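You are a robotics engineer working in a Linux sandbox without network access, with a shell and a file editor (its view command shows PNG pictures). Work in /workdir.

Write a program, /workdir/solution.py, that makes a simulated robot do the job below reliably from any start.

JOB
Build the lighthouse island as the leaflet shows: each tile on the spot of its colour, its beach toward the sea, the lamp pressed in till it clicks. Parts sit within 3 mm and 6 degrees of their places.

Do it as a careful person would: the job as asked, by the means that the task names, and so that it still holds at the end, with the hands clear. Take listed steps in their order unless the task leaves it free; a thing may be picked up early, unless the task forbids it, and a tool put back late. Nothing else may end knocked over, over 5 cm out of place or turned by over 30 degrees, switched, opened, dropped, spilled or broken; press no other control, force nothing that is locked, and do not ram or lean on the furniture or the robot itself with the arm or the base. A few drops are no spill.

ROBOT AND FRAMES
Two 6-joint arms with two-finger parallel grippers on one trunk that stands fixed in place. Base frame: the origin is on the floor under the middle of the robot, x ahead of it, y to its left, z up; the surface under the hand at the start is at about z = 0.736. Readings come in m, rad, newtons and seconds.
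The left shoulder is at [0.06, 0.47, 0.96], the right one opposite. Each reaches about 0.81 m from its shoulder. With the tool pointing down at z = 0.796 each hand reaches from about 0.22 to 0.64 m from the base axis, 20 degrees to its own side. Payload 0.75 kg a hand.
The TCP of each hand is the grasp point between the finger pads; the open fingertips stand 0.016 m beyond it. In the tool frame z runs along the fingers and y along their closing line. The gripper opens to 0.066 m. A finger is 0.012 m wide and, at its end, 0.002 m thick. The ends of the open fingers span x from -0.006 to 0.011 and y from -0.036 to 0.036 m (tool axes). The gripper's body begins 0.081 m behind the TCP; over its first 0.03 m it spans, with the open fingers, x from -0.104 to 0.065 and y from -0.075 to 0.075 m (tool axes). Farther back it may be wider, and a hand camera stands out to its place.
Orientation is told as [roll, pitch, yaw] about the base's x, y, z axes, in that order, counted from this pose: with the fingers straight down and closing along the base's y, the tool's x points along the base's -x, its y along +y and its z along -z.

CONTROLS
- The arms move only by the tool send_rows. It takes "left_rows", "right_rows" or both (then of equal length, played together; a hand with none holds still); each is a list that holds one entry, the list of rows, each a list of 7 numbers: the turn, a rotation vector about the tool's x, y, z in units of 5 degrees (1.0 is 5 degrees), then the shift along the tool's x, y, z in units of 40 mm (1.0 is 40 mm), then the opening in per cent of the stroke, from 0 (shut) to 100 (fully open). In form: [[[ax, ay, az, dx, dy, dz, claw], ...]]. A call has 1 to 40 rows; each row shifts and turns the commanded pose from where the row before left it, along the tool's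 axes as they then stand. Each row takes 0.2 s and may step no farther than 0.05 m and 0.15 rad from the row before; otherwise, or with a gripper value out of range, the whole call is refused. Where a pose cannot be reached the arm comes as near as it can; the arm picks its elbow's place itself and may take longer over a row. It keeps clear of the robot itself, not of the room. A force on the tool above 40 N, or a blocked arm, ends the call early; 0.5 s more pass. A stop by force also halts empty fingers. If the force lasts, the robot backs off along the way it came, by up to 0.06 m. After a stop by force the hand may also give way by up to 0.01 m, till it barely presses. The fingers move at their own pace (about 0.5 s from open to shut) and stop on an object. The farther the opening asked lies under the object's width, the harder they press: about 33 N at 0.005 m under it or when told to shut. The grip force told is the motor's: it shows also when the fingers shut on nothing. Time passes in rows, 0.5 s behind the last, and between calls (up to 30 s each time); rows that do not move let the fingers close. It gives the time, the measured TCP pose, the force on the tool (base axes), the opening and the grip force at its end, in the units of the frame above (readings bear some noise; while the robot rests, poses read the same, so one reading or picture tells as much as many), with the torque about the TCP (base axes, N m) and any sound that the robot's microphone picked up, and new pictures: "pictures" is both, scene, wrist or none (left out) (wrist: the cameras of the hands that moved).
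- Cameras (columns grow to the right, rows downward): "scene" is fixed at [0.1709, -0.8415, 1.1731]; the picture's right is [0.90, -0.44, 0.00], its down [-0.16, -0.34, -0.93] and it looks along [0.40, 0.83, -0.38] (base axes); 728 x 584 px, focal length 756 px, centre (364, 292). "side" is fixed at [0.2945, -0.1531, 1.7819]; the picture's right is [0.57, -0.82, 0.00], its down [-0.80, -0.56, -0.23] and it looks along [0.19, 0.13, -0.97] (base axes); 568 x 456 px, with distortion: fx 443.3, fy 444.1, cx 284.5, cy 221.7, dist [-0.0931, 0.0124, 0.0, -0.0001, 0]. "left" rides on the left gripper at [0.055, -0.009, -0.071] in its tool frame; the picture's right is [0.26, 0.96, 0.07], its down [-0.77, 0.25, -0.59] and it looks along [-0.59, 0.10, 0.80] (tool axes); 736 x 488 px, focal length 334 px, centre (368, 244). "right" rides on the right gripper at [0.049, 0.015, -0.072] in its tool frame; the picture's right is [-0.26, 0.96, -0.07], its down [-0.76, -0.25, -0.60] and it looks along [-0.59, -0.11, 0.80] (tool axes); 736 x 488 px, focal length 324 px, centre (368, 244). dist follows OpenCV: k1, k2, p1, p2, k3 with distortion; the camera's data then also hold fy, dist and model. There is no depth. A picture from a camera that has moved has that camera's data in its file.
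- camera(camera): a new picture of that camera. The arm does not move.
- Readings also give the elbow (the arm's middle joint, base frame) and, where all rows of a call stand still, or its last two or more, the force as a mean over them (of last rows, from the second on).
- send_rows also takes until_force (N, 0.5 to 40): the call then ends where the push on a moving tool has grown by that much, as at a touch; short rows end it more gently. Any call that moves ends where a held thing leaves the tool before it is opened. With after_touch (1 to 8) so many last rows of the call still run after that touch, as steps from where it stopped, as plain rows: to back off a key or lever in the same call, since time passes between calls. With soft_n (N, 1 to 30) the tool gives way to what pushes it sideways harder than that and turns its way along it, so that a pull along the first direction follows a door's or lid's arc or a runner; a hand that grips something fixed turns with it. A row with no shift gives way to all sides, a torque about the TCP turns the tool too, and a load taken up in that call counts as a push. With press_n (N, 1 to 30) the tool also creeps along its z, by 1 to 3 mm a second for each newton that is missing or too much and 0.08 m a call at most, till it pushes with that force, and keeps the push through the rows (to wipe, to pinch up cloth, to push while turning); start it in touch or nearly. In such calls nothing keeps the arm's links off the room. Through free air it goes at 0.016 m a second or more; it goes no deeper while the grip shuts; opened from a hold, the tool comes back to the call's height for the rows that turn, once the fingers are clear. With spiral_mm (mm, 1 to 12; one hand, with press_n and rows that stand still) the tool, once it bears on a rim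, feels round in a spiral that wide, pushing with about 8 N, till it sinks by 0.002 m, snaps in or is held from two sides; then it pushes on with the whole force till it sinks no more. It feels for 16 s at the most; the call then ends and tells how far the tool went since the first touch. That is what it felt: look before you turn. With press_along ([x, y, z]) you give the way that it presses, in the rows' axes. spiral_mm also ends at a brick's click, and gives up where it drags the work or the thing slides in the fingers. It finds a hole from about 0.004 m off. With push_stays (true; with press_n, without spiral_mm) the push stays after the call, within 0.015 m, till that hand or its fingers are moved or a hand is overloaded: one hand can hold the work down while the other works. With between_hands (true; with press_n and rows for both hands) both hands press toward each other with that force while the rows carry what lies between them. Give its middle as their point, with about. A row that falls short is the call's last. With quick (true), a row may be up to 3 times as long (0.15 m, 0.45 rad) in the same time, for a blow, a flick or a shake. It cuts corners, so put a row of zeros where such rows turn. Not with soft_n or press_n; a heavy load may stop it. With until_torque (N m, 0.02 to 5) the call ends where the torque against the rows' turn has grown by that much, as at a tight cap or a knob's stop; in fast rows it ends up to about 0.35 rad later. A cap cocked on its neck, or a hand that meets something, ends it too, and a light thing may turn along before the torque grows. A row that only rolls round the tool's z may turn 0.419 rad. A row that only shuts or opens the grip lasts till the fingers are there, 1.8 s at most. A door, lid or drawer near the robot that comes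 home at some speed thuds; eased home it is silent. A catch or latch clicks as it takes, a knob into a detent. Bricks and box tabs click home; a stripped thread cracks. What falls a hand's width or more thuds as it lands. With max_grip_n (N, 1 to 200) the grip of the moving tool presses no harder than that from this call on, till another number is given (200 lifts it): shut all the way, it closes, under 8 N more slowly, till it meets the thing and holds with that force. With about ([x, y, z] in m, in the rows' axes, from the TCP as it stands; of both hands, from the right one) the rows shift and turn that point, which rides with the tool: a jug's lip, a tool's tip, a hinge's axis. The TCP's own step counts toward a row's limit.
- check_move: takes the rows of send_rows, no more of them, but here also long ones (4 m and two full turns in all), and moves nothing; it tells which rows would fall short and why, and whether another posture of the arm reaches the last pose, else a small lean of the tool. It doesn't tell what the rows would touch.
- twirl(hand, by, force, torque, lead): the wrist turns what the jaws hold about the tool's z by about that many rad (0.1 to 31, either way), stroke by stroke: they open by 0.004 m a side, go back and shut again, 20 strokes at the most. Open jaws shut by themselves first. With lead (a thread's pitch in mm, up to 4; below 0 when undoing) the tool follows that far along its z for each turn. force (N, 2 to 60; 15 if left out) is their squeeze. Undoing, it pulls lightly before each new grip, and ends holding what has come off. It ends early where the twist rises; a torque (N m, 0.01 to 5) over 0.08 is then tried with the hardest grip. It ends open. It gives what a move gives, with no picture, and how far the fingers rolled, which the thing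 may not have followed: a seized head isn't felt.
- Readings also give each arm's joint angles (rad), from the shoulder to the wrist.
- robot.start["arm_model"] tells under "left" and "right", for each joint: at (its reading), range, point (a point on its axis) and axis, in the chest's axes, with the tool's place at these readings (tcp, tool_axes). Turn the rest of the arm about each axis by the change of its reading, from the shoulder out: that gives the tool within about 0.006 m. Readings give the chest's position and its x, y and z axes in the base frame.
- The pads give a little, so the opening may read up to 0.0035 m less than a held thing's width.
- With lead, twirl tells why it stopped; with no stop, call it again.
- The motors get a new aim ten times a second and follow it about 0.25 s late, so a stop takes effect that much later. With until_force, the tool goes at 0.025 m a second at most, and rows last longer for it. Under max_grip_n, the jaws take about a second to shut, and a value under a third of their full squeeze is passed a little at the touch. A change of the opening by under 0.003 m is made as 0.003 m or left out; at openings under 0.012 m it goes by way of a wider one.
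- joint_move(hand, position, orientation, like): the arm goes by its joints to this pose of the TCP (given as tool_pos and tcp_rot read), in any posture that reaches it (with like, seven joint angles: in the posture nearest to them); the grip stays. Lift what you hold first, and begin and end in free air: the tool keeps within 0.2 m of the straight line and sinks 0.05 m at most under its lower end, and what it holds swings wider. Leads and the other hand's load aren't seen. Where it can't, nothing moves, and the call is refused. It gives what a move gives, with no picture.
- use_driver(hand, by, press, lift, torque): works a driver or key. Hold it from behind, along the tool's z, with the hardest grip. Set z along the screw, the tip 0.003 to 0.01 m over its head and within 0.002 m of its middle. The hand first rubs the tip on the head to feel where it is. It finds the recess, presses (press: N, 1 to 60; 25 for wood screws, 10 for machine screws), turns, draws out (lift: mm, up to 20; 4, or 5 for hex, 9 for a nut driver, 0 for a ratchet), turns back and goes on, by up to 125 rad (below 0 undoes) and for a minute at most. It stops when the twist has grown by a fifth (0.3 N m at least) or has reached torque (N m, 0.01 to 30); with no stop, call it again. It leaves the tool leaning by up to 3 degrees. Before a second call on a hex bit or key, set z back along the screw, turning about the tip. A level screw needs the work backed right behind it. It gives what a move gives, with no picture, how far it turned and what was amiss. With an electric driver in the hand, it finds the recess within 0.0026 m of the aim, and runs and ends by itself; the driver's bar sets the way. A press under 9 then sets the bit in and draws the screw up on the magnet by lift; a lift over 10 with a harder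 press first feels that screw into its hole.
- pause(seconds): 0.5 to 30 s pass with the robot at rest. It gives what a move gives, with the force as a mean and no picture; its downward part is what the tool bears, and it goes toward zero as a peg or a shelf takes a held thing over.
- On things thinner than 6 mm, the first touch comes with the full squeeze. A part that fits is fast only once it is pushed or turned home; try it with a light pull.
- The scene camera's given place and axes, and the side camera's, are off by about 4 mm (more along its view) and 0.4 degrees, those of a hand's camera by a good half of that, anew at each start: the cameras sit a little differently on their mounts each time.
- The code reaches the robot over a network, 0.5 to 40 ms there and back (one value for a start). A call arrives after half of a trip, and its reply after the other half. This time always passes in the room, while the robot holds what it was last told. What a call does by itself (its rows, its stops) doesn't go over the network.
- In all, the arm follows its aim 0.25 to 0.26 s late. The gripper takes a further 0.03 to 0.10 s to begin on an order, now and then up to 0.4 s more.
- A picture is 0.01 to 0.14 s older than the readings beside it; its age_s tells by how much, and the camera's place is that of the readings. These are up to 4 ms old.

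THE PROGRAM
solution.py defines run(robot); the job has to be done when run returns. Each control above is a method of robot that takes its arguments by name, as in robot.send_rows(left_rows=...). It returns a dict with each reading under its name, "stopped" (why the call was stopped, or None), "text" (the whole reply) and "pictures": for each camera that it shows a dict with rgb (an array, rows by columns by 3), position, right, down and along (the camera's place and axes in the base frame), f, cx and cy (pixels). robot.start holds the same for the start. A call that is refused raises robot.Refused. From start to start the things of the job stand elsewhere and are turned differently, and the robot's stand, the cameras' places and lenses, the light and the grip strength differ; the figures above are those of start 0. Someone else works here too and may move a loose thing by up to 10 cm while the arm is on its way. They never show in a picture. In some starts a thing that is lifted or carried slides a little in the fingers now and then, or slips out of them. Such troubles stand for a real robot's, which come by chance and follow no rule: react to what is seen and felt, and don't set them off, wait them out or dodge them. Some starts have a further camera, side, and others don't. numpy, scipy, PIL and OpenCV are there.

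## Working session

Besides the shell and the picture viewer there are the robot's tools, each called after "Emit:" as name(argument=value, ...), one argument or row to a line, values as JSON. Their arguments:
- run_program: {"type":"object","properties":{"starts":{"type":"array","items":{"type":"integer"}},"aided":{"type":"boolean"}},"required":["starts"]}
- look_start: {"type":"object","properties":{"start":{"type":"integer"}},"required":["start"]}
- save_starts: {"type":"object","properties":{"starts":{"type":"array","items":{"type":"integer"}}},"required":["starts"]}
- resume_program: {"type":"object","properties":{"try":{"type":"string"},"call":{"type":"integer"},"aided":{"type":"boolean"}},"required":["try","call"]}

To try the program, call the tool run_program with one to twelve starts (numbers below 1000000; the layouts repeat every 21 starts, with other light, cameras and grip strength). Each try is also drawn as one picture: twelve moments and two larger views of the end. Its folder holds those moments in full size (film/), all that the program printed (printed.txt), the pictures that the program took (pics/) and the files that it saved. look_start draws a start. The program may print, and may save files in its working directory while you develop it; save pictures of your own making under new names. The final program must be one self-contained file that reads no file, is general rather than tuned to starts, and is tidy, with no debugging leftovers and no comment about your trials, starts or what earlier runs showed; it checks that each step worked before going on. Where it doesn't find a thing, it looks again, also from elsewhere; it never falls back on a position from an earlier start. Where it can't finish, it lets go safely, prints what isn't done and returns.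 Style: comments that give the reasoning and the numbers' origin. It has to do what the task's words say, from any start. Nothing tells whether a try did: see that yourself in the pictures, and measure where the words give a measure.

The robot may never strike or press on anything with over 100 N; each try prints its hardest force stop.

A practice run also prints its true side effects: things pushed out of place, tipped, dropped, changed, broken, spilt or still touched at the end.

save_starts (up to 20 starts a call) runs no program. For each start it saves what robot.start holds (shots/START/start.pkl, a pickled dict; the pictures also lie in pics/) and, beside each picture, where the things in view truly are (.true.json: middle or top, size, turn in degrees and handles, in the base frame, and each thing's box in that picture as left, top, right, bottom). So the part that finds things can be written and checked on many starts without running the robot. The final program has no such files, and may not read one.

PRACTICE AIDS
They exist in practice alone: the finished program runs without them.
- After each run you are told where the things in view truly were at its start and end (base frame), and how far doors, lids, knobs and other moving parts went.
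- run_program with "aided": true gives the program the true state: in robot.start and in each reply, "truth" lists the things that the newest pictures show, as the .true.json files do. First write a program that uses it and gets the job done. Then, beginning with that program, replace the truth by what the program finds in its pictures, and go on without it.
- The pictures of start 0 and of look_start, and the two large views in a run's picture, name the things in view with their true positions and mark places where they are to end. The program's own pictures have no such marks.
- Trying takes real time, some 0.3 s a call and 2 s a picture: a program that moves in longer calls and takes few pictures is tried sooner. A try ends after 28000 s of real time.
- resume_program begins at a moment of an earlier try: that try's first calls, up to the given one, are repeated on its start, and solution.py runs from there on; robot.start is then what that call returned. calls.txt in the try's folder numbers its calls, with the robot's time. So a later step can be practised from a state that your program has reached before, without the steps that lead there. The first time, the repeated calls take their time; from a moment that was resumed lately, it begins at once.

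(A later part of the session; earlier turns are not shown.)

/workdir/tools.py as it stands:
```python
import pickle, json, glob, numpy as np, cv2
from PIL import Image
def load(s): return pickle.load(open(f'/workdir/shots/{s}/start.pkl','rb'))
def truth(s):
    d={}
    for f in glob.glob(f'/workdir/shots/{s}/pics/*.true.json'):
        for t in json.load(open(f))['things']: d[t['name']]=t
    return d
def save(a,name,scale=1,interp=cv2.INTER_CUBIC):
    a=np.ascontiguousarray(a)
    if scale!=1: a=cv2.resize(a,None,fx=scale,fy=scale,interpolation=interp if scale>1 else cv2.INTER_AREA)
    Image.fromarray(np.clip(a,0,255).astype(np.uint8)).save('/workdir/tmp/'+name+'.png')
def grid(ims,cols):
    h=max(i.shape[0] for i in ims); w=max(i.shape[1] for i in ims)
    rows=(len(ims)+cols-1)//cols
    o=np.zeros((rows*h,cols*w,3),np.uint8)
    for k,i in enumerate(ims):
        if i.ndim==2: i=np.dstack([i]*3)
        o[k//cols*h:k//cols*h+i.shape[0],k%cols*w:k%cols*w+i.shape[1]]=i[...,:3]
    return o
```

View /workdir/tmp/a.png

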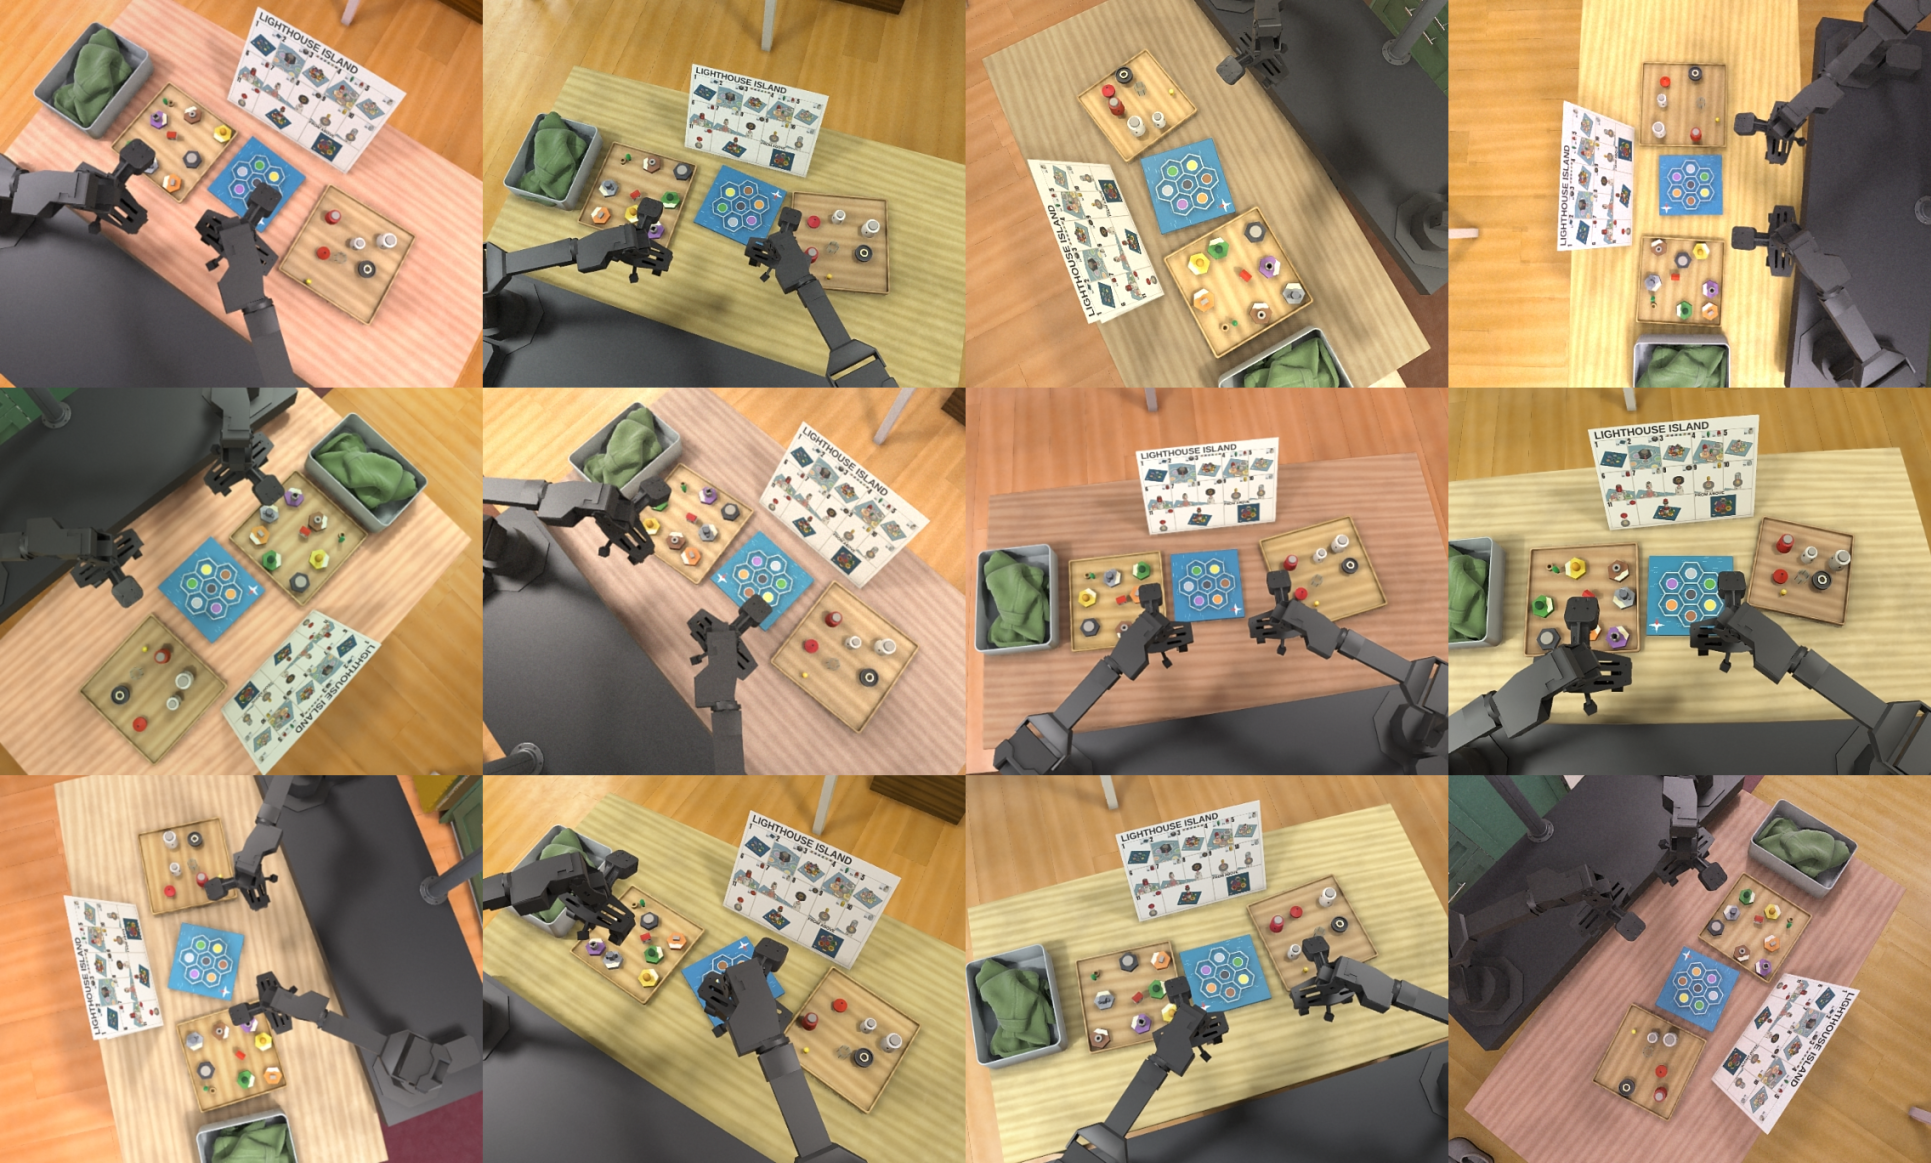

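View /workdir/tmp/b.png

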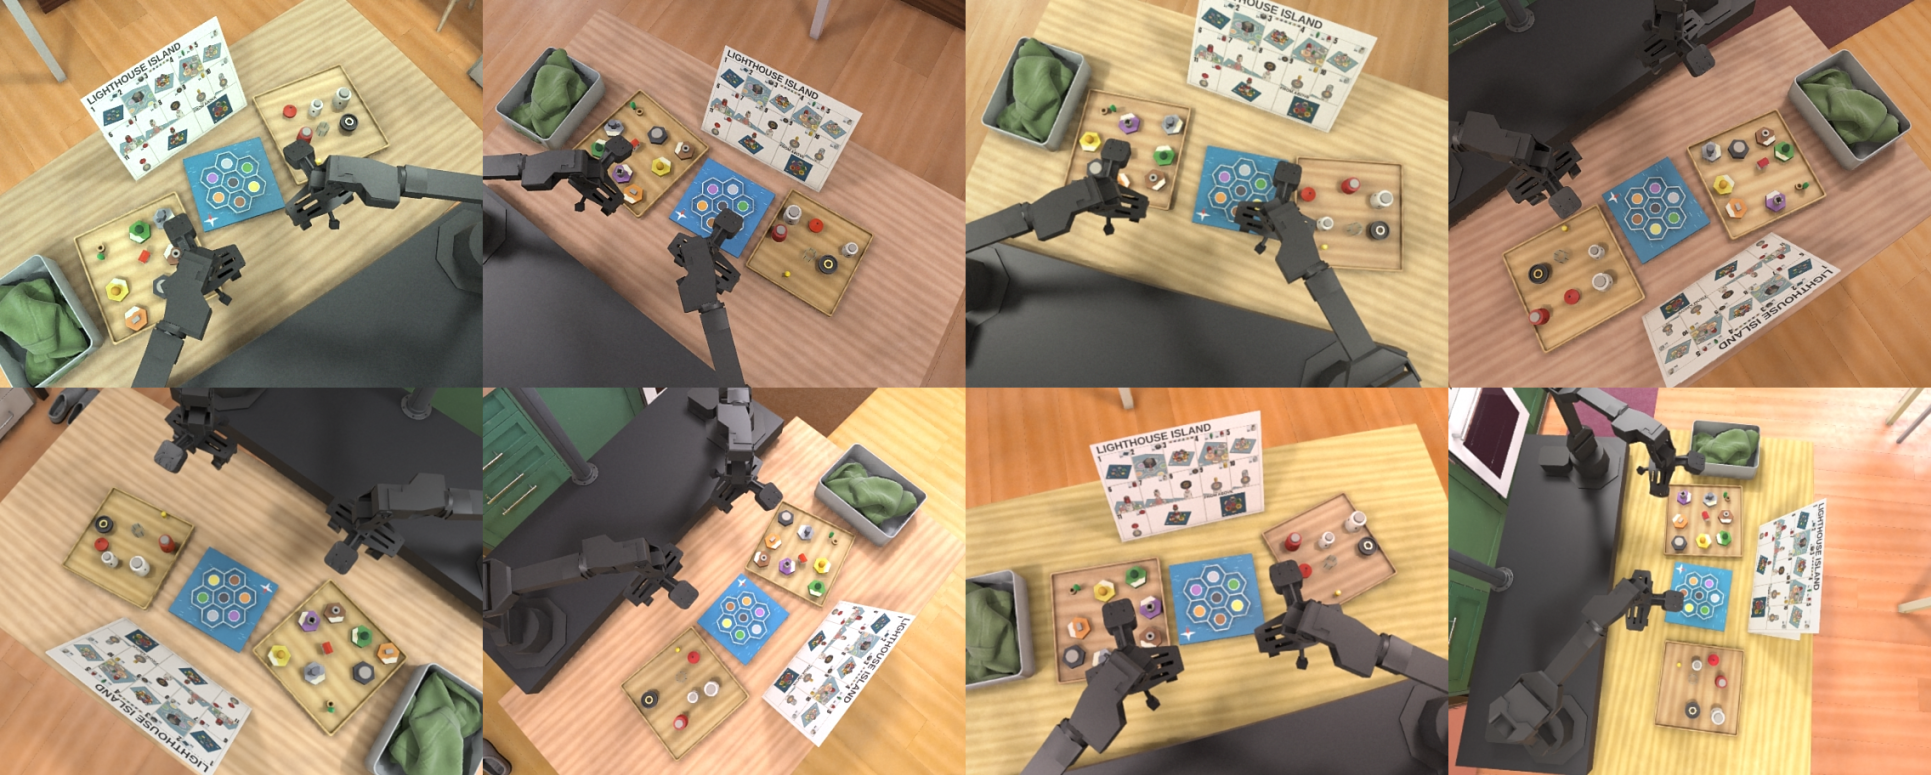

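```bash
cd /workdir && cat > xbase.py <<'EOF'
import numpy as np, pickle, time
from scipy.spatial.transform import Rotation as Rot
DOWN=np.diag([-1.,1.,-1.])
def rpy2R(r): return Rot.from_euler('xyz',r).as_matrix()@DOWN
def R2rpy(R): return Rot.from_matrix(R@DOWN).as_euler('xyz')
def RY(yaw,pitch=0,roll=0): return rpy2R(np.radians([roll,pitch,yaw]))
np.set_printoptions(precision=4,suppress=True,linewidth=200)
LOG=[]
class Arm:
    def __init__(s,robot,h):
        s.r=robot;s.h=h;s.last=robot.start
        s.p=np.array(robot.start[h+'_tool_pos']);s.R=rpy2R(robot.start[h+'_tcp_rot']);s.claw=100.
    def rows(s,p,R,claw=None,step=0.03,n=None,hold=0):
        if claw is not None: s.claw=claw
        p=np.array(p,float)
        rv=Rot.from_matrix(s.R.T@R).as_rotvec()
        n=n or int(max(1,np.ceil(np.linalg.norm(p-s.p)/step),np.ceil(np.linalg.norm(rv)/0.14)))
        d=(p-s.p)/n; out=[]; Rc=s.R
        for i in range(n):
            out.append([*(np.degrees(rv/n)/5),*(Rc.T@d/0.04),s.claw]); Rc=Rc@Rot.from_rotvec(rv/n).as_matrix()
        out+=[[0]*6+[s.claw]]*hold
        s.p=p;s.R=R
        return [[float(x) for x in r] for r in out]
    def go(s,p=None,R=None,claw=None,step=0.03,n=None,hold=0,tag='',**kw):
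        rows=s.rows(s.p if p is None else p,s.R if R is None else R,claw,step,n,hold)
        r=s.r.send_rows(**{s.h+'_rows':[rows]},**kw)
        s.last=r
        LOG.append(dict(tag=tag,h=s.h,p=s.p.copy(),R=s.R.copy(),r=r))
        e=np.array(r[s.h+'_tool_pos'])-s.p
        er=np.degrees(Rot.from_matrix(rpy2R(r[s.h+'_tcp_rot'])@s.R.T).as_rotvec())
        print(len(LOG)-1,tag,s.h,'t',r['time'],'cmd',s.p,'err',np.round(e*1e3,1),np.round(er,2),'F',r[s.h+'_wrist_force'],'w',r[s.h+'_grip_width'],r['stopped'])
        return r
def dump(): pickle.dump(LOG,open('log.pkl','wb'))
EOF
cat xbase.py > solution.py; cat >> solution.py <<'EOF'
def run(robot):
    T={t['name']:t for t in robot.start['truth']} if isinstance(robot.start['truth'],list) else {t['name']:t for t in robot.start['truth']['things']}
    print(robot.start['truth'])
    L=Arm(robot,'left');R=Arm(robot,'right')
    for i in range(2): L.go(tag='still')
    print(L.last['text'])
    R.go([0.35,-0.33,0.98],RY(0),pictures='wrist',tag='rtray')
    b=np.array(T['sea board']['centre'])
    L.go(b+[-0.05,0,0.2],RY(0),pictures='wrist',tag='board')
    for i in range(2): L.go(tag='still')
    L.go(b+[0.0,0,0.09],RY(0),pictures='wrist',tag='board')
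    L.go(b+[0.0,0,0.045],RY(0),pictures='wrist',tag='board')
    L.go(claw=50,hold=3,pictures='wrist',tag='board')
    L.go(claw=0,hold=3,pictures='wrist',tag='board')
    L.go(b+[0.05,0,0.1],RY(0),pictures='wrist',tag='board')
    L.go(b+[0.08,0.0,0.17],RY(0,-50),pictures='both',claw=100,tag='leaf')
    L.go(b+[0.0,0.1,0.17],RY(0))
    for n in ['rock tile','harbour tile','field tile','forest tile','crag tile','heath tile','garden tile','model cottage','harbour beacon']:
        c=np.array(T[n]['centre']); c[2]=0.741+0.085
        L.go(c+[-0.02,0,0],RY(0),pictures='wrist',tag=n)
    L.go([0.35,0.33,0.98],RY(0),pictures='wrist',tag='ltray')
    for n in ['wide tower storey','red tower storey','slim tower storey','tower gallery','lantern glass','tower roof']:
        c=np.array(T[n]['centre']); c[2]=0.741+0.085
        r=R.go(c+[-0.02,0,0],RY(0),pictures='wrist',tag=n)
    r=R.go([0.38,-0.29,0.80],RY(0),pictures='wrist',tag='lamp')
    print(r['truth']); print(r.keys())
    dump()
EOF
```

```text
(no output)
```

Emit:
run_program(
  starts=[0],
  aided=true,
)

```text
start 0: the program ran to its end; ended at 44 s after 30 calls; force stops 0; side effects: none; picture: runs/002_start0/film.png
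truly, at the start (base frame, m): sea board middle [0.535, -0.037, 0.745], turned -4.0 degrees; rock tile middle [0.485, 0.155, 0.752], turned 120.0 degrees; harbour tile middle [0.596, 0.237, 0.753], turned 148.0 degrees; field tile middle [0.598, 0.128, 0.759], turned -92.0 degrees; forest tile middle [0.413, 0.317, 0.765], turned -103.0 degrees; crag tile middle [0.401, 0.247, 0.76], turned 112.0 degrees; heath tile middle [0.527, 0.31, 0.759], turned 37.0 degrees; garden tile middle [0.396, 0.159, 0.753], turned -153.0 degrees; model cottage middle [0.509, 0.245, 0.756], turned -59.0 degrees; harbour beacon middle [0.582, 0.327, 0.76], turned 15.0 degrees; wide tower storey middle [0.602, -0.423, 0.767], turned -14.0 degrees; red tower storey middle [0.573, -0.266, 0.766], turned -87.0 degrees; slim tower storey middle [0.55, -0.361, 0.764], turned 68.0 degrees; tower gallery middle [0.506, -0.418, 0.752], turned -99.0 degrees; lantern glass middle [0.491, -0.342, 0.756], turned 32.0 degrees; tower roof middle [0.476, -0.298, 0.758], turned -43.0 degrees
truly, at the end (base frame, m): sea board middle [0.535, -0.037, 0.745], turned -4.0 degrees; rock tile middle [0.485, 0.155, 0.752], turned 120.0 degrees; harbour tile middle [0.596, 0.237, 0.753], turned 148.0 degrees; field tile middle [0.598, 0.128, 0.759], turned -92.0 degrees; forest tile middle [0.413, 0.317, 0.765], turned -103.0 degrees; crag tile middle [0.401, 0.247, 0.76], turned 112.0 degrees; heath tile middle [0.527, 0.31, 0.759], turned 37.0 degrees; garden tile middle [0.396, 0.159, 0.753], turned -153.0 degrees; model cottage middle [0.509, 0.245, 0.756], turned -59.0 degrees; harbour beacon middle [0.582, 0.327, 0.76], turned 15.0 degrees; wide tower storey middle [0.602, -0.423, 0.767], turned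 -14.0 degrees; red tower storey middle [0.573, -0.266, 0.766], turned -87.0 degrees; slim tower storey middle [0.55, -0.361, 0.764], turned 68.0 degrees; tower gallery middle [0.506, -0.418, 0.752], turned -99.0 degrees; lantern glass middle [0.491, -0.342, 0.756], turned 32.0 degrees; tower roof middle [0.476, -0.298, 0.758], turned -43.0 degrees
 'foot_top_z': [0.741, 0.763]}, {'name': 'harbour tile', 'centre': [0.596, 0.237, 0.753], 'size': [0.056, 0.049, 0.025], 'yaw': 148.0, 'tilt': 0, 'foot_top_z': [0.741, 0.766]}, {'name': 'field tile', 'centre': [0.598, 0.128, 0.759], 'size': [0.056, 0.049, 0.037], 'yaw': -92.0, 'tilt': 0, 'foot_top_z': [0.741, 0.777]}, {'name': 'forest tile', 'centre': [0.413, 0.317, 0.765], 'size': [0.056, 0.049, 0.049], 'yaw': -103.0, 'tilt': 0, 'foot_top_z': [0.741, 0.79]}, {'name': 'crag tile', 'centre': [0.401, 0.247, 0.76], 'size': [0.056, 0.049, 0.038], 'yaw': 112.0, 'tilt': 0, 'foot_top_z': [0.741, 0.778]}, {'name': 'heath tile', 'centre': [0.527, 0.31, 0.759], 'size': [0.056, 0.049, 0.037], 'yaw': 37.0, 'tilt': 0, 'foot_top_z': [0.741, 0.777]}, {'name': 'garden tile', 'centre': [0.396, 0.159, 0.753], 'size': [0.056, 0.049, 0.024], 'yaw': -153.0, 'tilt': 0, 'foot_top_z': [0.741, 0.764]}, {'name': 'model cottage', 'centre': [0.509, 0.245, 0.756], 'size': [0.027, 0.02, 0.03], 'yaw': -59.0, 'tilt': 0, 'foot_top_z': [0.741, 0.771]}, {'name': 'harbour beacon', 'centre': [0.582, 0.327, 0.76], 'size': [0.013, 0.013, 0.038], 'yaw': 15.0, 'tilt': 0, 'foot_top_z': [0.741, 0.778]}, {'name': 'wide tower storey', 'centre': [0.602, -0.423, 0.767], 'size': [0.043, 0.043, 0.051], 'yaw': -14.0, 'tilt': 0, 'foot_top_z': [0.741, 0.793]}, {'name': 'red tower storey', 'centre': [0.573, -0.266, 0.766], 'size': [0.039, 0.039, 0.048], 'yaw': -87.0, 'tilt': 0,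 'foot_top_z': [0.741, 0.79]}, {'name': 'slim tower storey', 'centre': [0.55, -0.361, 0.764], 'size': [0.034, 0.034, 0.045], 'yaw': 68.0, 'tilt': 0, 'foot_top_z': [0.741, 0.786]}, {'name': 'tower gallery', 'centre': [0.506, -0.418, 0.752], 'size': [0.047, 0.047, 0.022], 'yaw': -99.0, 'tilt': 0, 'foot_top_z': [0.741, 0.763]}, {'name': 'lantern glass', 'centre': [0.491, -0.342, 0.756], 'size': [0.029, 0.029, 0.03], 'yaw': 32.0, 'tilt': 0, 'foot_top_z': [0.741, 0.771]}, {'name': 'tower roof', 'centre': [0.476, -0.298, 0.758], 'size': [0.036, 0.036, 0.033], 'yaw': -43.0, 'tilt': 0, 'foot_top_z': [0.741, 0.774]}]
dict_keys(['stopped', 'text', 'time', 'left_tool_pos', 'left_tcp_rot', 'left_wrist_force', 'left_moment', 'left_grip_width', 'left_grasp_force', 'left_joint angles', 'left_elbow', 'right_tool_pos', 'right_tcp_rot', 'right_wrist_force', 'right_moment', 'right_grip_width', 'right_grasp_force', 'right_joint angles', 'right_elbow', "right joints allow a turn about the tool's z of", 'chest position', 'chest axes', 'truth', 'pictures'])
```

```bash
cd /workdir; ls runs/002_start0 runs/002_start0/pics | head -80 | tr '\n' ' '; sed -n 2,200p runs/002_start0/printed.txt | cut -c1-220 | head -70; python3 -c "
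from tools import *
L=pickle.load(open('runs/002_start0/log.pkl','rb'))
ims=[l['r']['pictures'][l['h']]['rgb'] for l in L if l['r'].get('pictures')]
print(len(ims))
save(grid(ims[0:6],2),'a',1.2)
save(ims[7][::-1,::-1],'b',2.4)
"
```

```text
runs/002_start0: calls.txt film film.png log.pkl pics printed.txt solution.py  runs/002_start0/pics: 000_left.json 000_left.png 000_right.json 000_right.png 000_scene.json 000_scene.png 000_side.json 000_side.png 003_right.json 003_right.png 004_left.json 004_left.png 008_left.json 008_left.png 009_left.json 009_left.png 010_left.json 010_left.png 012_left.json 012_left.png 013_left.json 013_left.png 014_left.json 014_left.png 014_scene.json 014_scene.png 016_left.json 016_left.png 017_left.json 017_left.png 018_left.json 018_left.png 020_left.json 020_left.png 021_left.json 021_left.png 022_left.json 022_left.png 023_left.json 023_left.png 025_left.json 025_left.png 026_left.json 026_left.png 027_left.json 027_left.png 029_right.json 029_right.png 030_right.json 030_right.png 031_right.json 031_right.png 033_right.json 033_right.png 034_right.json 034_right.png 035_right.json 035_right.png 036_right.json 036_right.png 0 still left t 0.8 cmd [0.2661 0.1163 1.0718] err [ 0.  -0.1  0. ] [0. 0. 0.] F [-2.3, 3.7, -3.0] w 0.0659 None
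1 still left t 1.5 cmd [0.2661 0.1163 1.0718] err [ 0.  -0.1  0. ] [0. 0. 0.] F [-1.6, 2.9, -3.3] w 0.0659 None
time: 1.5
left_tool_pos: [0.2661, 0.1162, 1.0718]
left_tcp_rot: [0.012, 0.005, 0.0]
left_wrist_force: [-1.6, 2.9, -3.3]
left_mean force: [-1.78, 3.53, -3.14]
left_moment: [-0.16, -0.03, 0.01]
left_grip_width: 0.0659
left_grasp_force: 0.1
left_joint angles: [1.044, 0.183, 0.0, 1.295, 0.0, 1.676, 1.044]
left_elbow: [0.1169, 0.3722, 1.244]
right_tool_pos: [0.3363, -0.1107, 1.0343]
right_tcp_rot: [-0.012, 0.009, 0.0]
right_wrist_force: [-3.0, -4.3, -3.7]
right_mean force: [-3.03, -3.83, -2.89]
right_moment: [0.13, -0.15, -0.03]
right_grip_width: 0.0659
right_grasp_force: 0.1
right_joint angles: [0.916, 0.342, 0.0, 1.192, 0.0, 1.625, 0.915]
right_elbow: [0.1551, -0.346, 1.2228]
left joints allow a turn about the tool's z of: [4.014, -1.92]
chest position: [0.0001, -0.0001, 0.96]
chest axes: [[1.0, 0.0, 0.0], [0.0, 1.0, 0.0], [0.0, 0.0, 1.0]]
2 rtray right t 3.6 cmd [ 0.35 -0.33  0.98] err [ 0.7  2.2 -3.3] [-0.17  0.8  -0.23] F [5.7, 3.8, 0.7] w 0.0659 None
3 board left t 5.6 cmd [ 0.485 -0.037  0.945] err [-89.5  63.8  50.5] [ 0.52  0.29 -0.  ] F [-3.9, 5.5, -0.9] w 0.0659 None
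4 still left t 6.3 cmd [ 0.485 -0.037  0.945] err [-89.1  63.1  52.9] [0.11 0.   0.  ] F [-3.8, 4.1, 0.9] w 0.0659 None
5 still left t 7.0 cmd [ 0.485 -0.037  0.945] err [-89.1  63.1  52.9] [0.11 0.   0.  ] F [-3.5, 3.8, 0.1] w 0.0659 None
6 board left t 8.5 cmd [ 0.535 -0.037  0.835] err [-91.7  62.9  51.8] [ 0.63  0.4  -0.12] F [-10.2, 11.7, -1.2] w 0.0659 None
7 board left t 9.4 cmd [ 0.535 -0.037  0.79 ] err [-90.3  65.2  37.6] [1.32 1.09 0.1 ] F [10.2, -11.5, -0.5] w 0.0659 None
8 board left t 11.0 cmd [ 0.535 -0.037  0.79 ] err [-91.4  66.8  31. ] [1.6  1.43 0.15] F [13.4, -14.5, -0.9] w 0.0329 None
9 board left t 12.5 cmd [ 0.535 -0.037  0.79 ] err [-92.   65.8  32.7] [1.32 1.49 0.15] F [7.8, -9.5, -1.1] w 0.0 None
10 board left t 13.4 cmd [ 0.585 -0.037  0.845] err [-124.7   64.1   14.7] [-0.    0.11  0.23] F [-5.0, 3.7, 1.1] w 0.0 None
11 leaf left t 15.4 cmd [ 0.615 -0.037  0.915] err [-124.7   66.4   -7.3] [1.4  1.57 0.52] F [7.5, -11.3, -1.2] w 0.0659 None
12  left t 17.3 cmd [0.535 0.063 0.915] err [-124.    63.2   -0.4] [0.92 0.57 0.11] F [5.6, -6.5, -1.3] w 0.0659 None
13 rock tile left t 18.8 cmd [0.465 0.155 0.826] err [-125.7   63.     8.1] [ 0.63  0.86 -0.  ] F [6.7, -6.2, -2.9] w 0.0659 None
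14 harbour tile left t 20.4 cmd [0.576 0.237 0.826] err [-128.5   63.5   15.8] [-0.52 -0.11 -0.  ] F [-8.6, 3.7, 0.6] w 0.0659 None
15 field tile left t 21.7 cmd [0.578 0.128 0.826] err [-127.    66.8   15.7] [-0.52  0.11  0.  ] F [-7.4, 6.0, -0.1] w 0.0659 None
16 forest tile left t 24.0 cmd [0.393 0.317 0.826] err [-123.9   62.4   12.1] [-0.29  0.46  0.  ] F [6.5, -2.4, -2.1] w 0.0659 None
17 crag tile left t 25.1 cmd [0.381 0.247 0.826] err [-126.7   67.1   15. ] [-0.69 -0.29  0.23] F [-4.3, 4.5, 0.1] w 0.0659 None
18 heath tile left t 26.6 cmd [0.507 0.31  0.826] err [-129.1   64.1   14. ] [-0.57 -0.11 -0.  ] F [-6.2, 1.6, -0.6] w 0.0659 None
19 garden tile left t 28.6 cmd [0.376 0.159 0.826] err [-125.8   69.1   11.8] [0.23 0.29 0.23] F [-3.3, 3.9, -1.7] w 0.0659 None
20 model cottage left t 30.1 cmd [0.489 0.245 0.826] err [-128.5   62.8   15.9] [-0.52 -0.11 -0.  ] F [-5.9, 2.8, -0.3] w 0.0659 None
21 harbour beacon left t 31.4 cmd [0.562 0.327 0.826] err [-129.4   62.4   14. ] [-0.63  0.    0.  ] F [-7.4, 1.5, -0.2] w 0.0659 None
22 ltray left t 33.7 cmd [0.35 0.33 0.98] err [-122.2   63.8   13.8] [-0.8  -0.11  0.06] F [4.4, -2.3, 1.8] w 0.0659 None
23 wide tower storey right t 36.2 cmd [ 0.582 -0.423  0.826] err [-2.8  4.3  1.3] [ 0.97  0.17 -0.12] F [-9.8, -0.5, 1.0] w 0.0659 None
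24 red tower storey right t 38.0 cmd [ 0.553 -0.266  0.826] err [-1.5  1.4  2. ] [ 0.97  0.17 -0.  ] F [-10.5, -4.7, 0.1] w 0.0659 None
25 slim tower storey right t 39.3 cmd [ 0.53  -0.361  0.826] err [ -3.6   3.5 -14.2] [ 0.52  1.89 -0.12] F [9.5, 2.3, -2.5] w 0.0659 None
26 tower gallery right t 40.4 cmd [ 0.486 -0.418  0.826] err [ -1.8   4.9 -12. ] [ 0.8   1.72 -0.13] F [8.5, 0.4, -2.6] w 0.0659 None
27 lantern glass right t 41.5 cmd [ 0.471 -0.342  0.826] err [ -4.9   0.5 -11. ] [ 0.52  1.78 -0.07] F [-1.6, 0.1, -3.3] w 0.0659 None
28 tower roof right t 42.5 cmd [ 0.456 -0.298  0.826] err [-4.3  0.3 -9.6] [ 0.4   1.49 -0.12] F [-1.8, -0.8, -2.7] w 0.0659 None
29 lamp right t 43.6 cmd [ 0.38 -0.29  0.8 ] err [-0.8  0.9 -5.5] [ 0.17  1.2  -0.06] F [5.3, 2.3, -3.7] w 0.0659 None
[{'name': 'sea board', 'centre': [0.535, -0.037, 0.745], 'size': [0.207, 0.197, 0.018], 'yaw': -4.0, 'tilt': 0, 'foot_top_z': [0.736, 0.754]}, {'name': 'rock tile', 'centre': [0.485, 0.155, 0.752], 'size': [0.056, 0.049,
dict_keys(['stopped', 'text', 'time', 'left_tool_pos', 'left_tcp_rot', 'left_wrist_force', 'left_moment', 'left_grip_width', 'left_grasp_force', 'left_joint angles', 'left_elbow', 'right_tool_pos', 'right_tcp_rot', 'righ
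25
```

View /workdir/tmp/a.png

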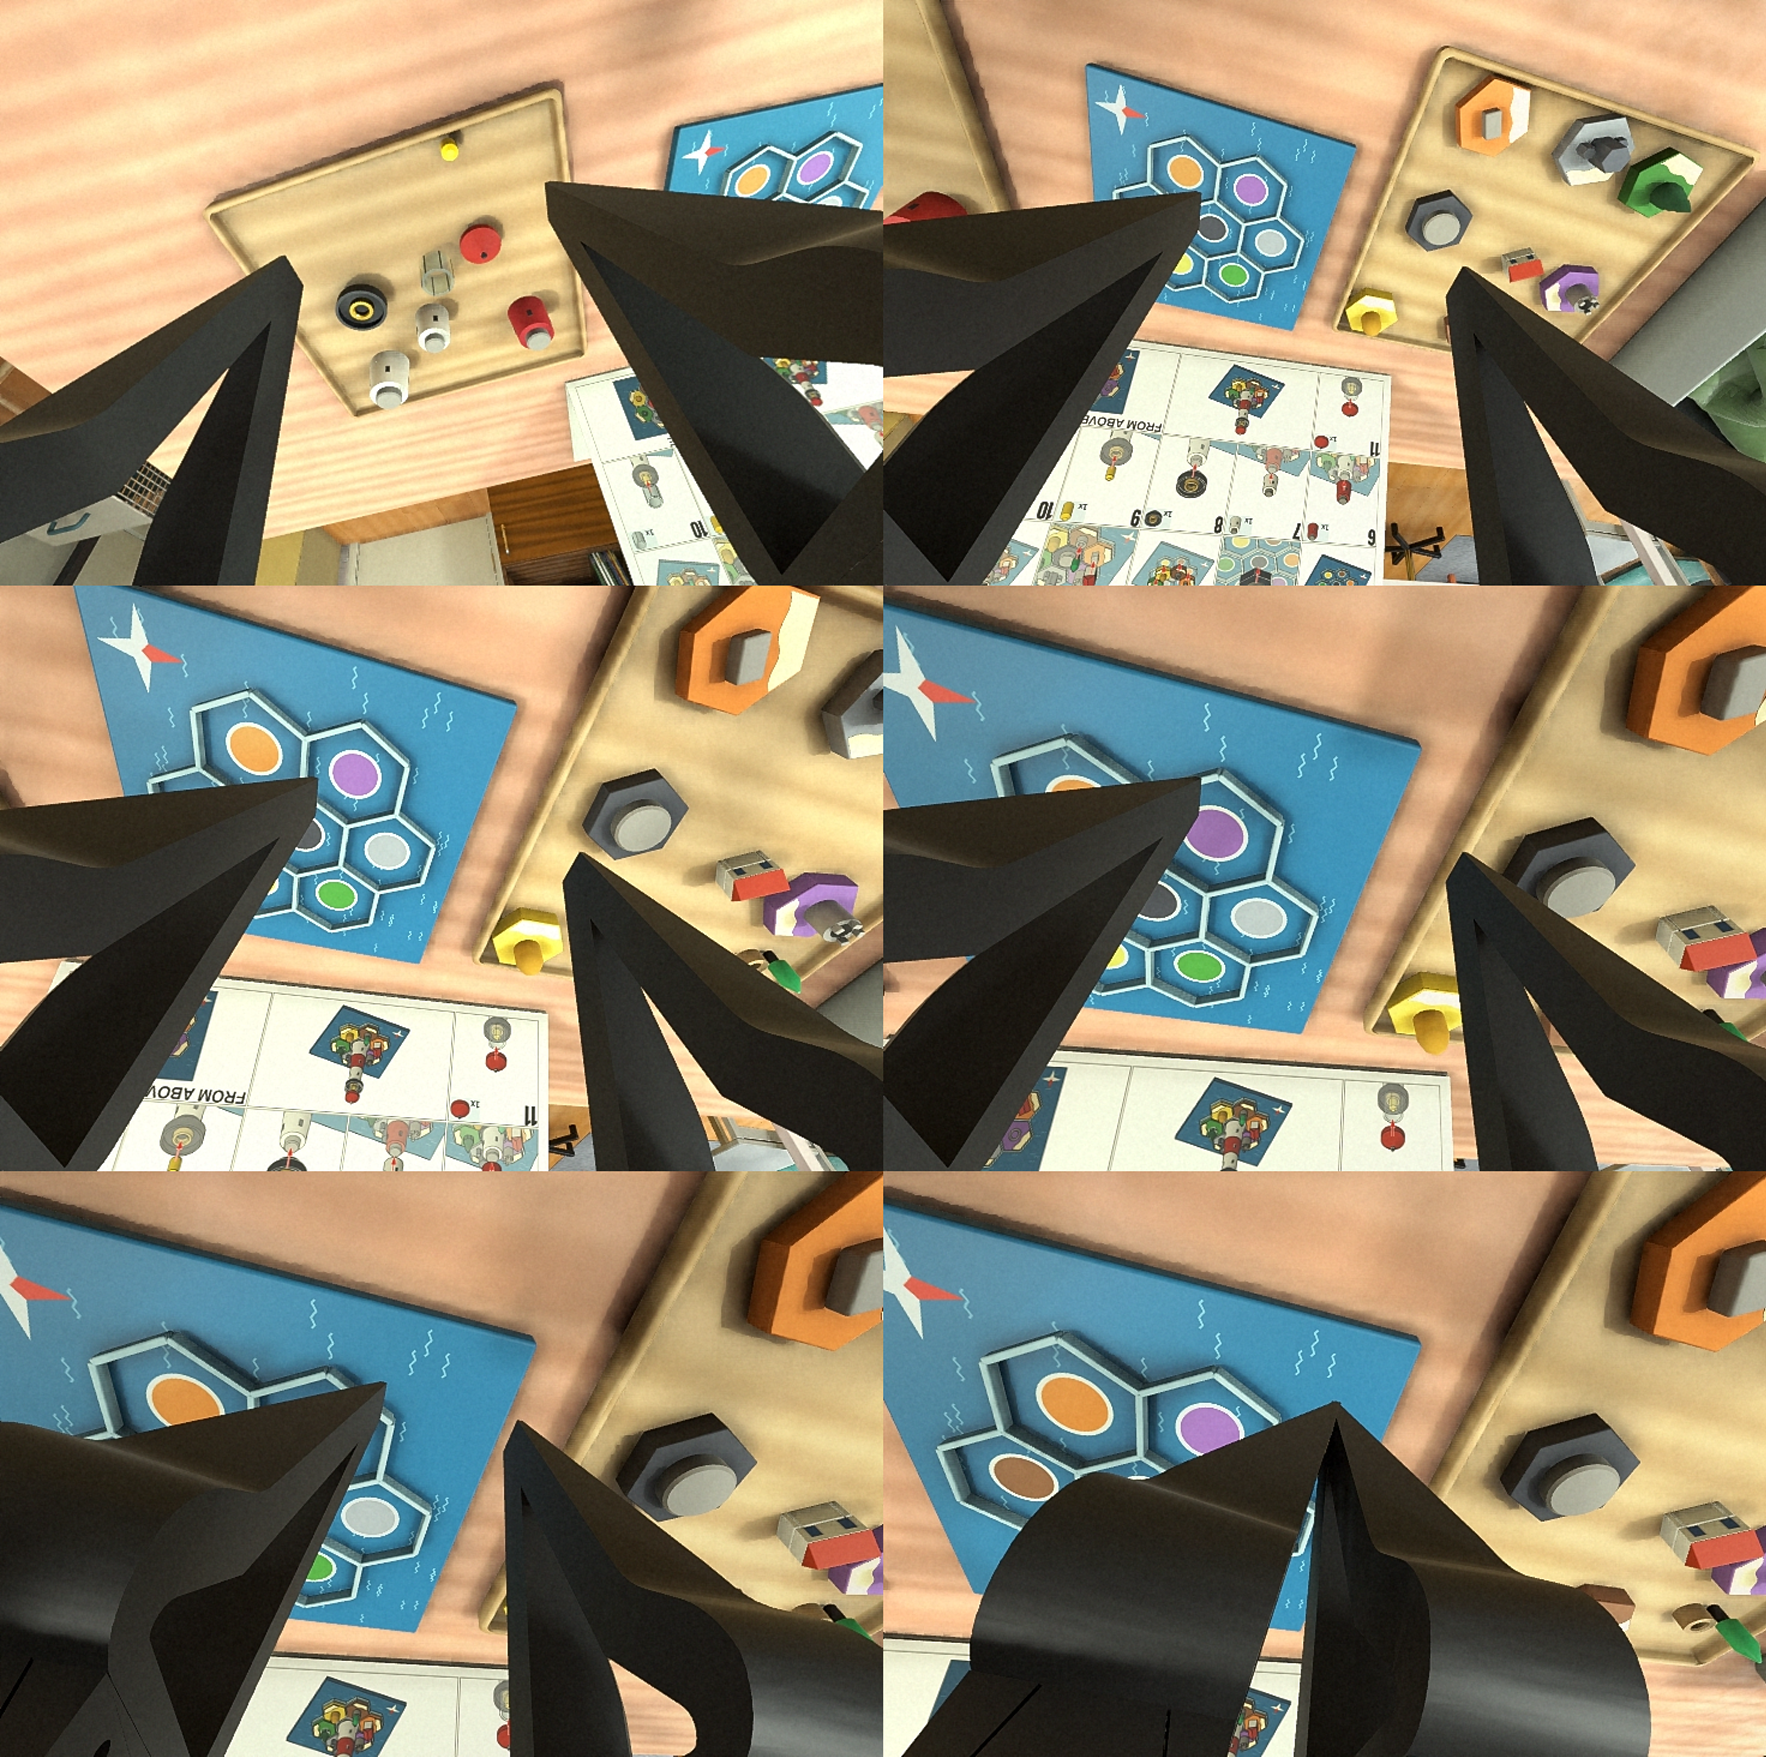

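View /workdir/tmp/b.png

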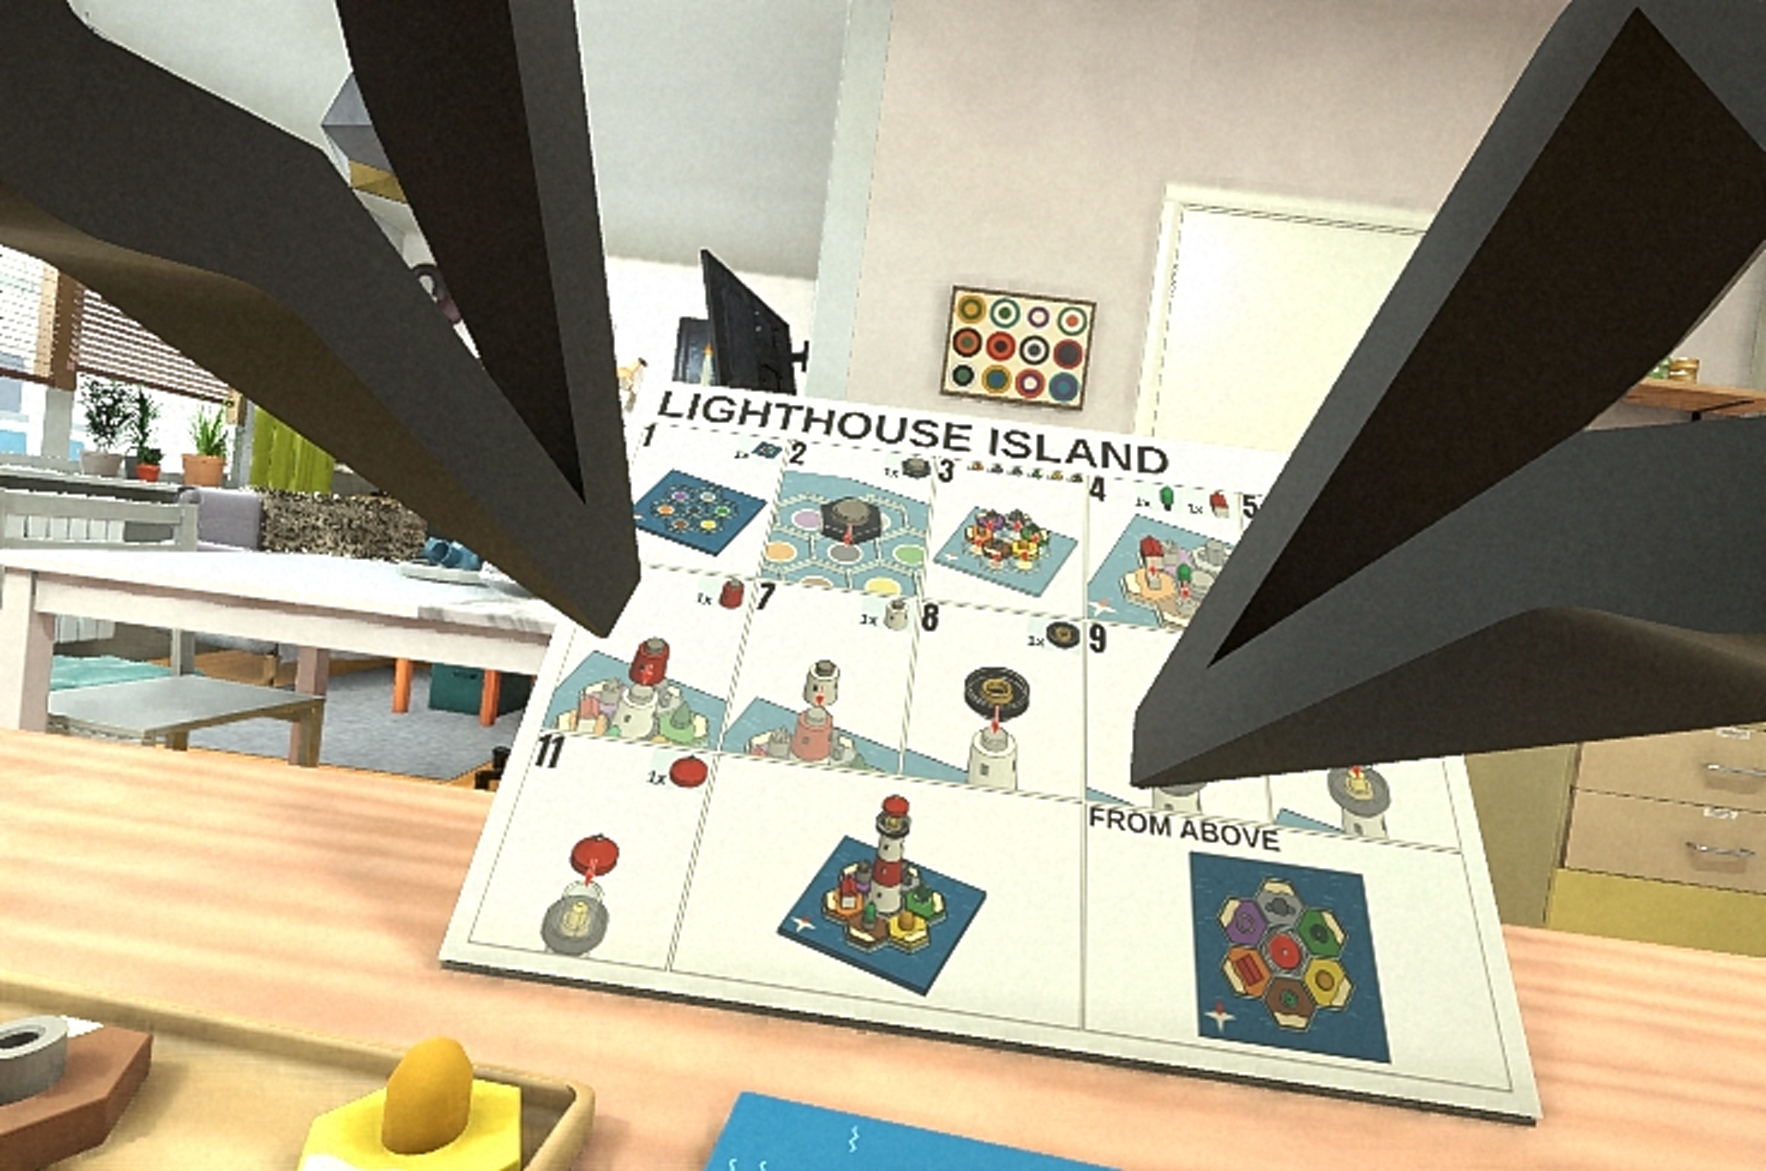

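```bash
cd /workdir && python3 -c "
from tools import *
L=pickle.load(open('runs/002_start0/log.pkl','rb'))
for i in (3,10,11):
    print(i,[l for l in L[i]['r']['text'].split('\n') if not l.startswith(('right_','chest'))], L[i]['r'].keys())
for i in (6,7,8,9): print(L[i]['r']['left_joint angles'],L[i]['r']['left_tool_pos'])
ims=[l['r']['pictures'][l['h']]['rgb'] for l in L if l['r'].get('pictures')]
save(grid([i[0:330,150:580] for i in ims[18:24]],3),'a',1.5)
"; head -c 1500 runs/002_start0/calls.txt
```

```text
3 ['time: 5.6', 'left_tool_pos: [0.3955, 0.0268, 0.9955]', 'left_tcp_rot: [0.009, 0.005, 0.0]', 'left_wrist_force: [-3.9, 5.5, -0.9]', 'left_moment: [-0.14, -0.12, 0.02]', 'left_grip_width: 0.0659', 'left_grasp_force: 0.1', 'left_joint angles: [0.923, 0.946, 0.0, 0.257, 0.0, 1.95, 0.923]', 'left_elbow: [0.228, 0.2479, 1.087]', 'left hand out of reach, approached as far as the arm can: row 7 (row 7: the arm is stretched; short by 0.032 m and 0.0 rad)', "left joints allow a turn about the tool's z of: [3.84, -2.094]"] dict_keys(['stopped', 'text', 'time', 'left_tool_pos', 'left_tcp_rot', 'left_wrist_force', 'left_moment', 'left_grip_width', 'left_grasp_force', 'left_joint angles', 'left_elbow', 'left hand out of reach, approached as far as the arm can', 'right_tool_pos', 'right_tcp_rot', 'right_wrist_force', 'right_moment', 'right_grip_width', 'right_grasp_force', 'right_joint angles', 'right_elbow', "left joints allow a turn about the tool's z of", 'chest position', 'chest axes', 'truth', 'pictures'])
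10 ['time: 13.4', 'left_tool_pos: [0.4603, 0.0271, 0.8597]', 'left_tcp_rot: [0.0, 0.002, 0.004]', 'left_wrist_force: [-5.0, 3.7, 1.1]', 'left_moment: [-0.13, -0.11, 0.03]', 'left_grip_width: 0.0', 'left_grasp_force: 25.9', 'left_joint angles: [0.834, 1.178, 0.0, 0.262, 0.003, 1.705, 0.838]', 'left_elbow: [0.2609, 0.2481, 1.02]', 'left hand out of reach, approached as far as the arm can: row 2 (row 2: joint 2 at its end (1 is at the shoulder); short by 0.024 m and 0.0 rad)', "left joints allow a turn about the tool's z of: [3.84, -2.094]"] dict_keys(['stopped', 'text', 'time', 'left_tool_pos', 'left_tcp_rot', 'left_wrist_force', 'left_moment', 'left_grip_width', 'left_grasp_force', 'left_joint angles', 'left_elbow', 'left hand out of reach, approached as far as the arm can', 'right_tool_pos', 'right_tcp_rot', 'right_wrist_force', 'right_moment', 'right_grip_width', 'right_grasp_force', 'right_joint angles', 'right_elbow', "left joints allow a turn about the tool's z of", 'chest position', 'chest axes', 'truth', 'pictures'])
11 ['time: 15.4', 'left_tool_pos: [0.4903, 0.0294, 0.9077]', 'left_tcp_rot: [0.037, -0.845, -0.019]', 'left_wrist_force: [7.5, -11.3, -1.2]', 'left_moment: [0.11, 0.04, 0.13]', 'left_grip_width: 0.0659', 'left_grasp_force: 0.0', 'left_joint angles: [1.007, 0.731, 0.0, 1.19, -0.916, 0.946, 1.463]', 'left_elbow: [0.191, 0.2631, 1.1431]', "left joints allow a turn about the tool's z of: [4.538, -1.571]"] dict_keys(['stopped', 'text', 'time', 'left_tool_pos', 'left_tcp_rot', 'left_wrist_force', 'left_moment', 'left_grip_width', 'left_grasp_force', 'left_joint angles', 'left_elbow', 'right_tool_pos', 'right_tcp_rot', 'right_wrist_force', 'right_moment', 'right_grip_width', 'right_grasp_force', 'right_joint angles', 'right_elbow', "left joints allow a turn about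 the tool's z of", 'chest position', 'chest axes', 'truth', 'pictures'])
[0.859, 1.056, 0.0, 0.412, 0.0, 1.686, 0.857] [0.4433, 0.0259, 0.8868]
[0.853, 1.077, 0.0, 0.567, 0.0, 1.525, 0.855] [0.4447, 0.0282, 0.8276]
[0.853, 1.079, 0.0, 0.586, 0.0, 1.511, 0.855] [0.4436, 0.0298, 0.821]
[0.853, 1.079, 0.0, 0.583, 0.005, 1.515, 0.855] [0.443, 0.0288, 0.8227]
1 0.8 s send_rows
2 1.5 s send_rows
3 3.6 s send_rows
4 5.6 s send_rows
5 6.3 s send_rows
6 7.0 s send_rows
7 8.5 s send_rows
8 9.4 s send_rows
9 11.0 s send_rows
10 12.5 s send_rows
11 13.4 s send_rows
12 15.4 s send_rows
13 17.3 s send_rows
14 18.8 s send_rows
15 20.4 s send_rows
16 21.7 s send_rows
17 24.0 s send_rows
18 25.1 s send_rows
19 26.6 s send_rows
20 28.6 s send_rows
21 30.1 s send_rows
22 31.4 s send_rows
23 33.7 s send_rows
24 36.2 s send_rows
25 38.0 s send_rows
26 39.3 s send_rows
27 40.4 s send_rows
28 41.5 s send_rows
29 42.5 s send_rows
30 43.6 s send_rows
```

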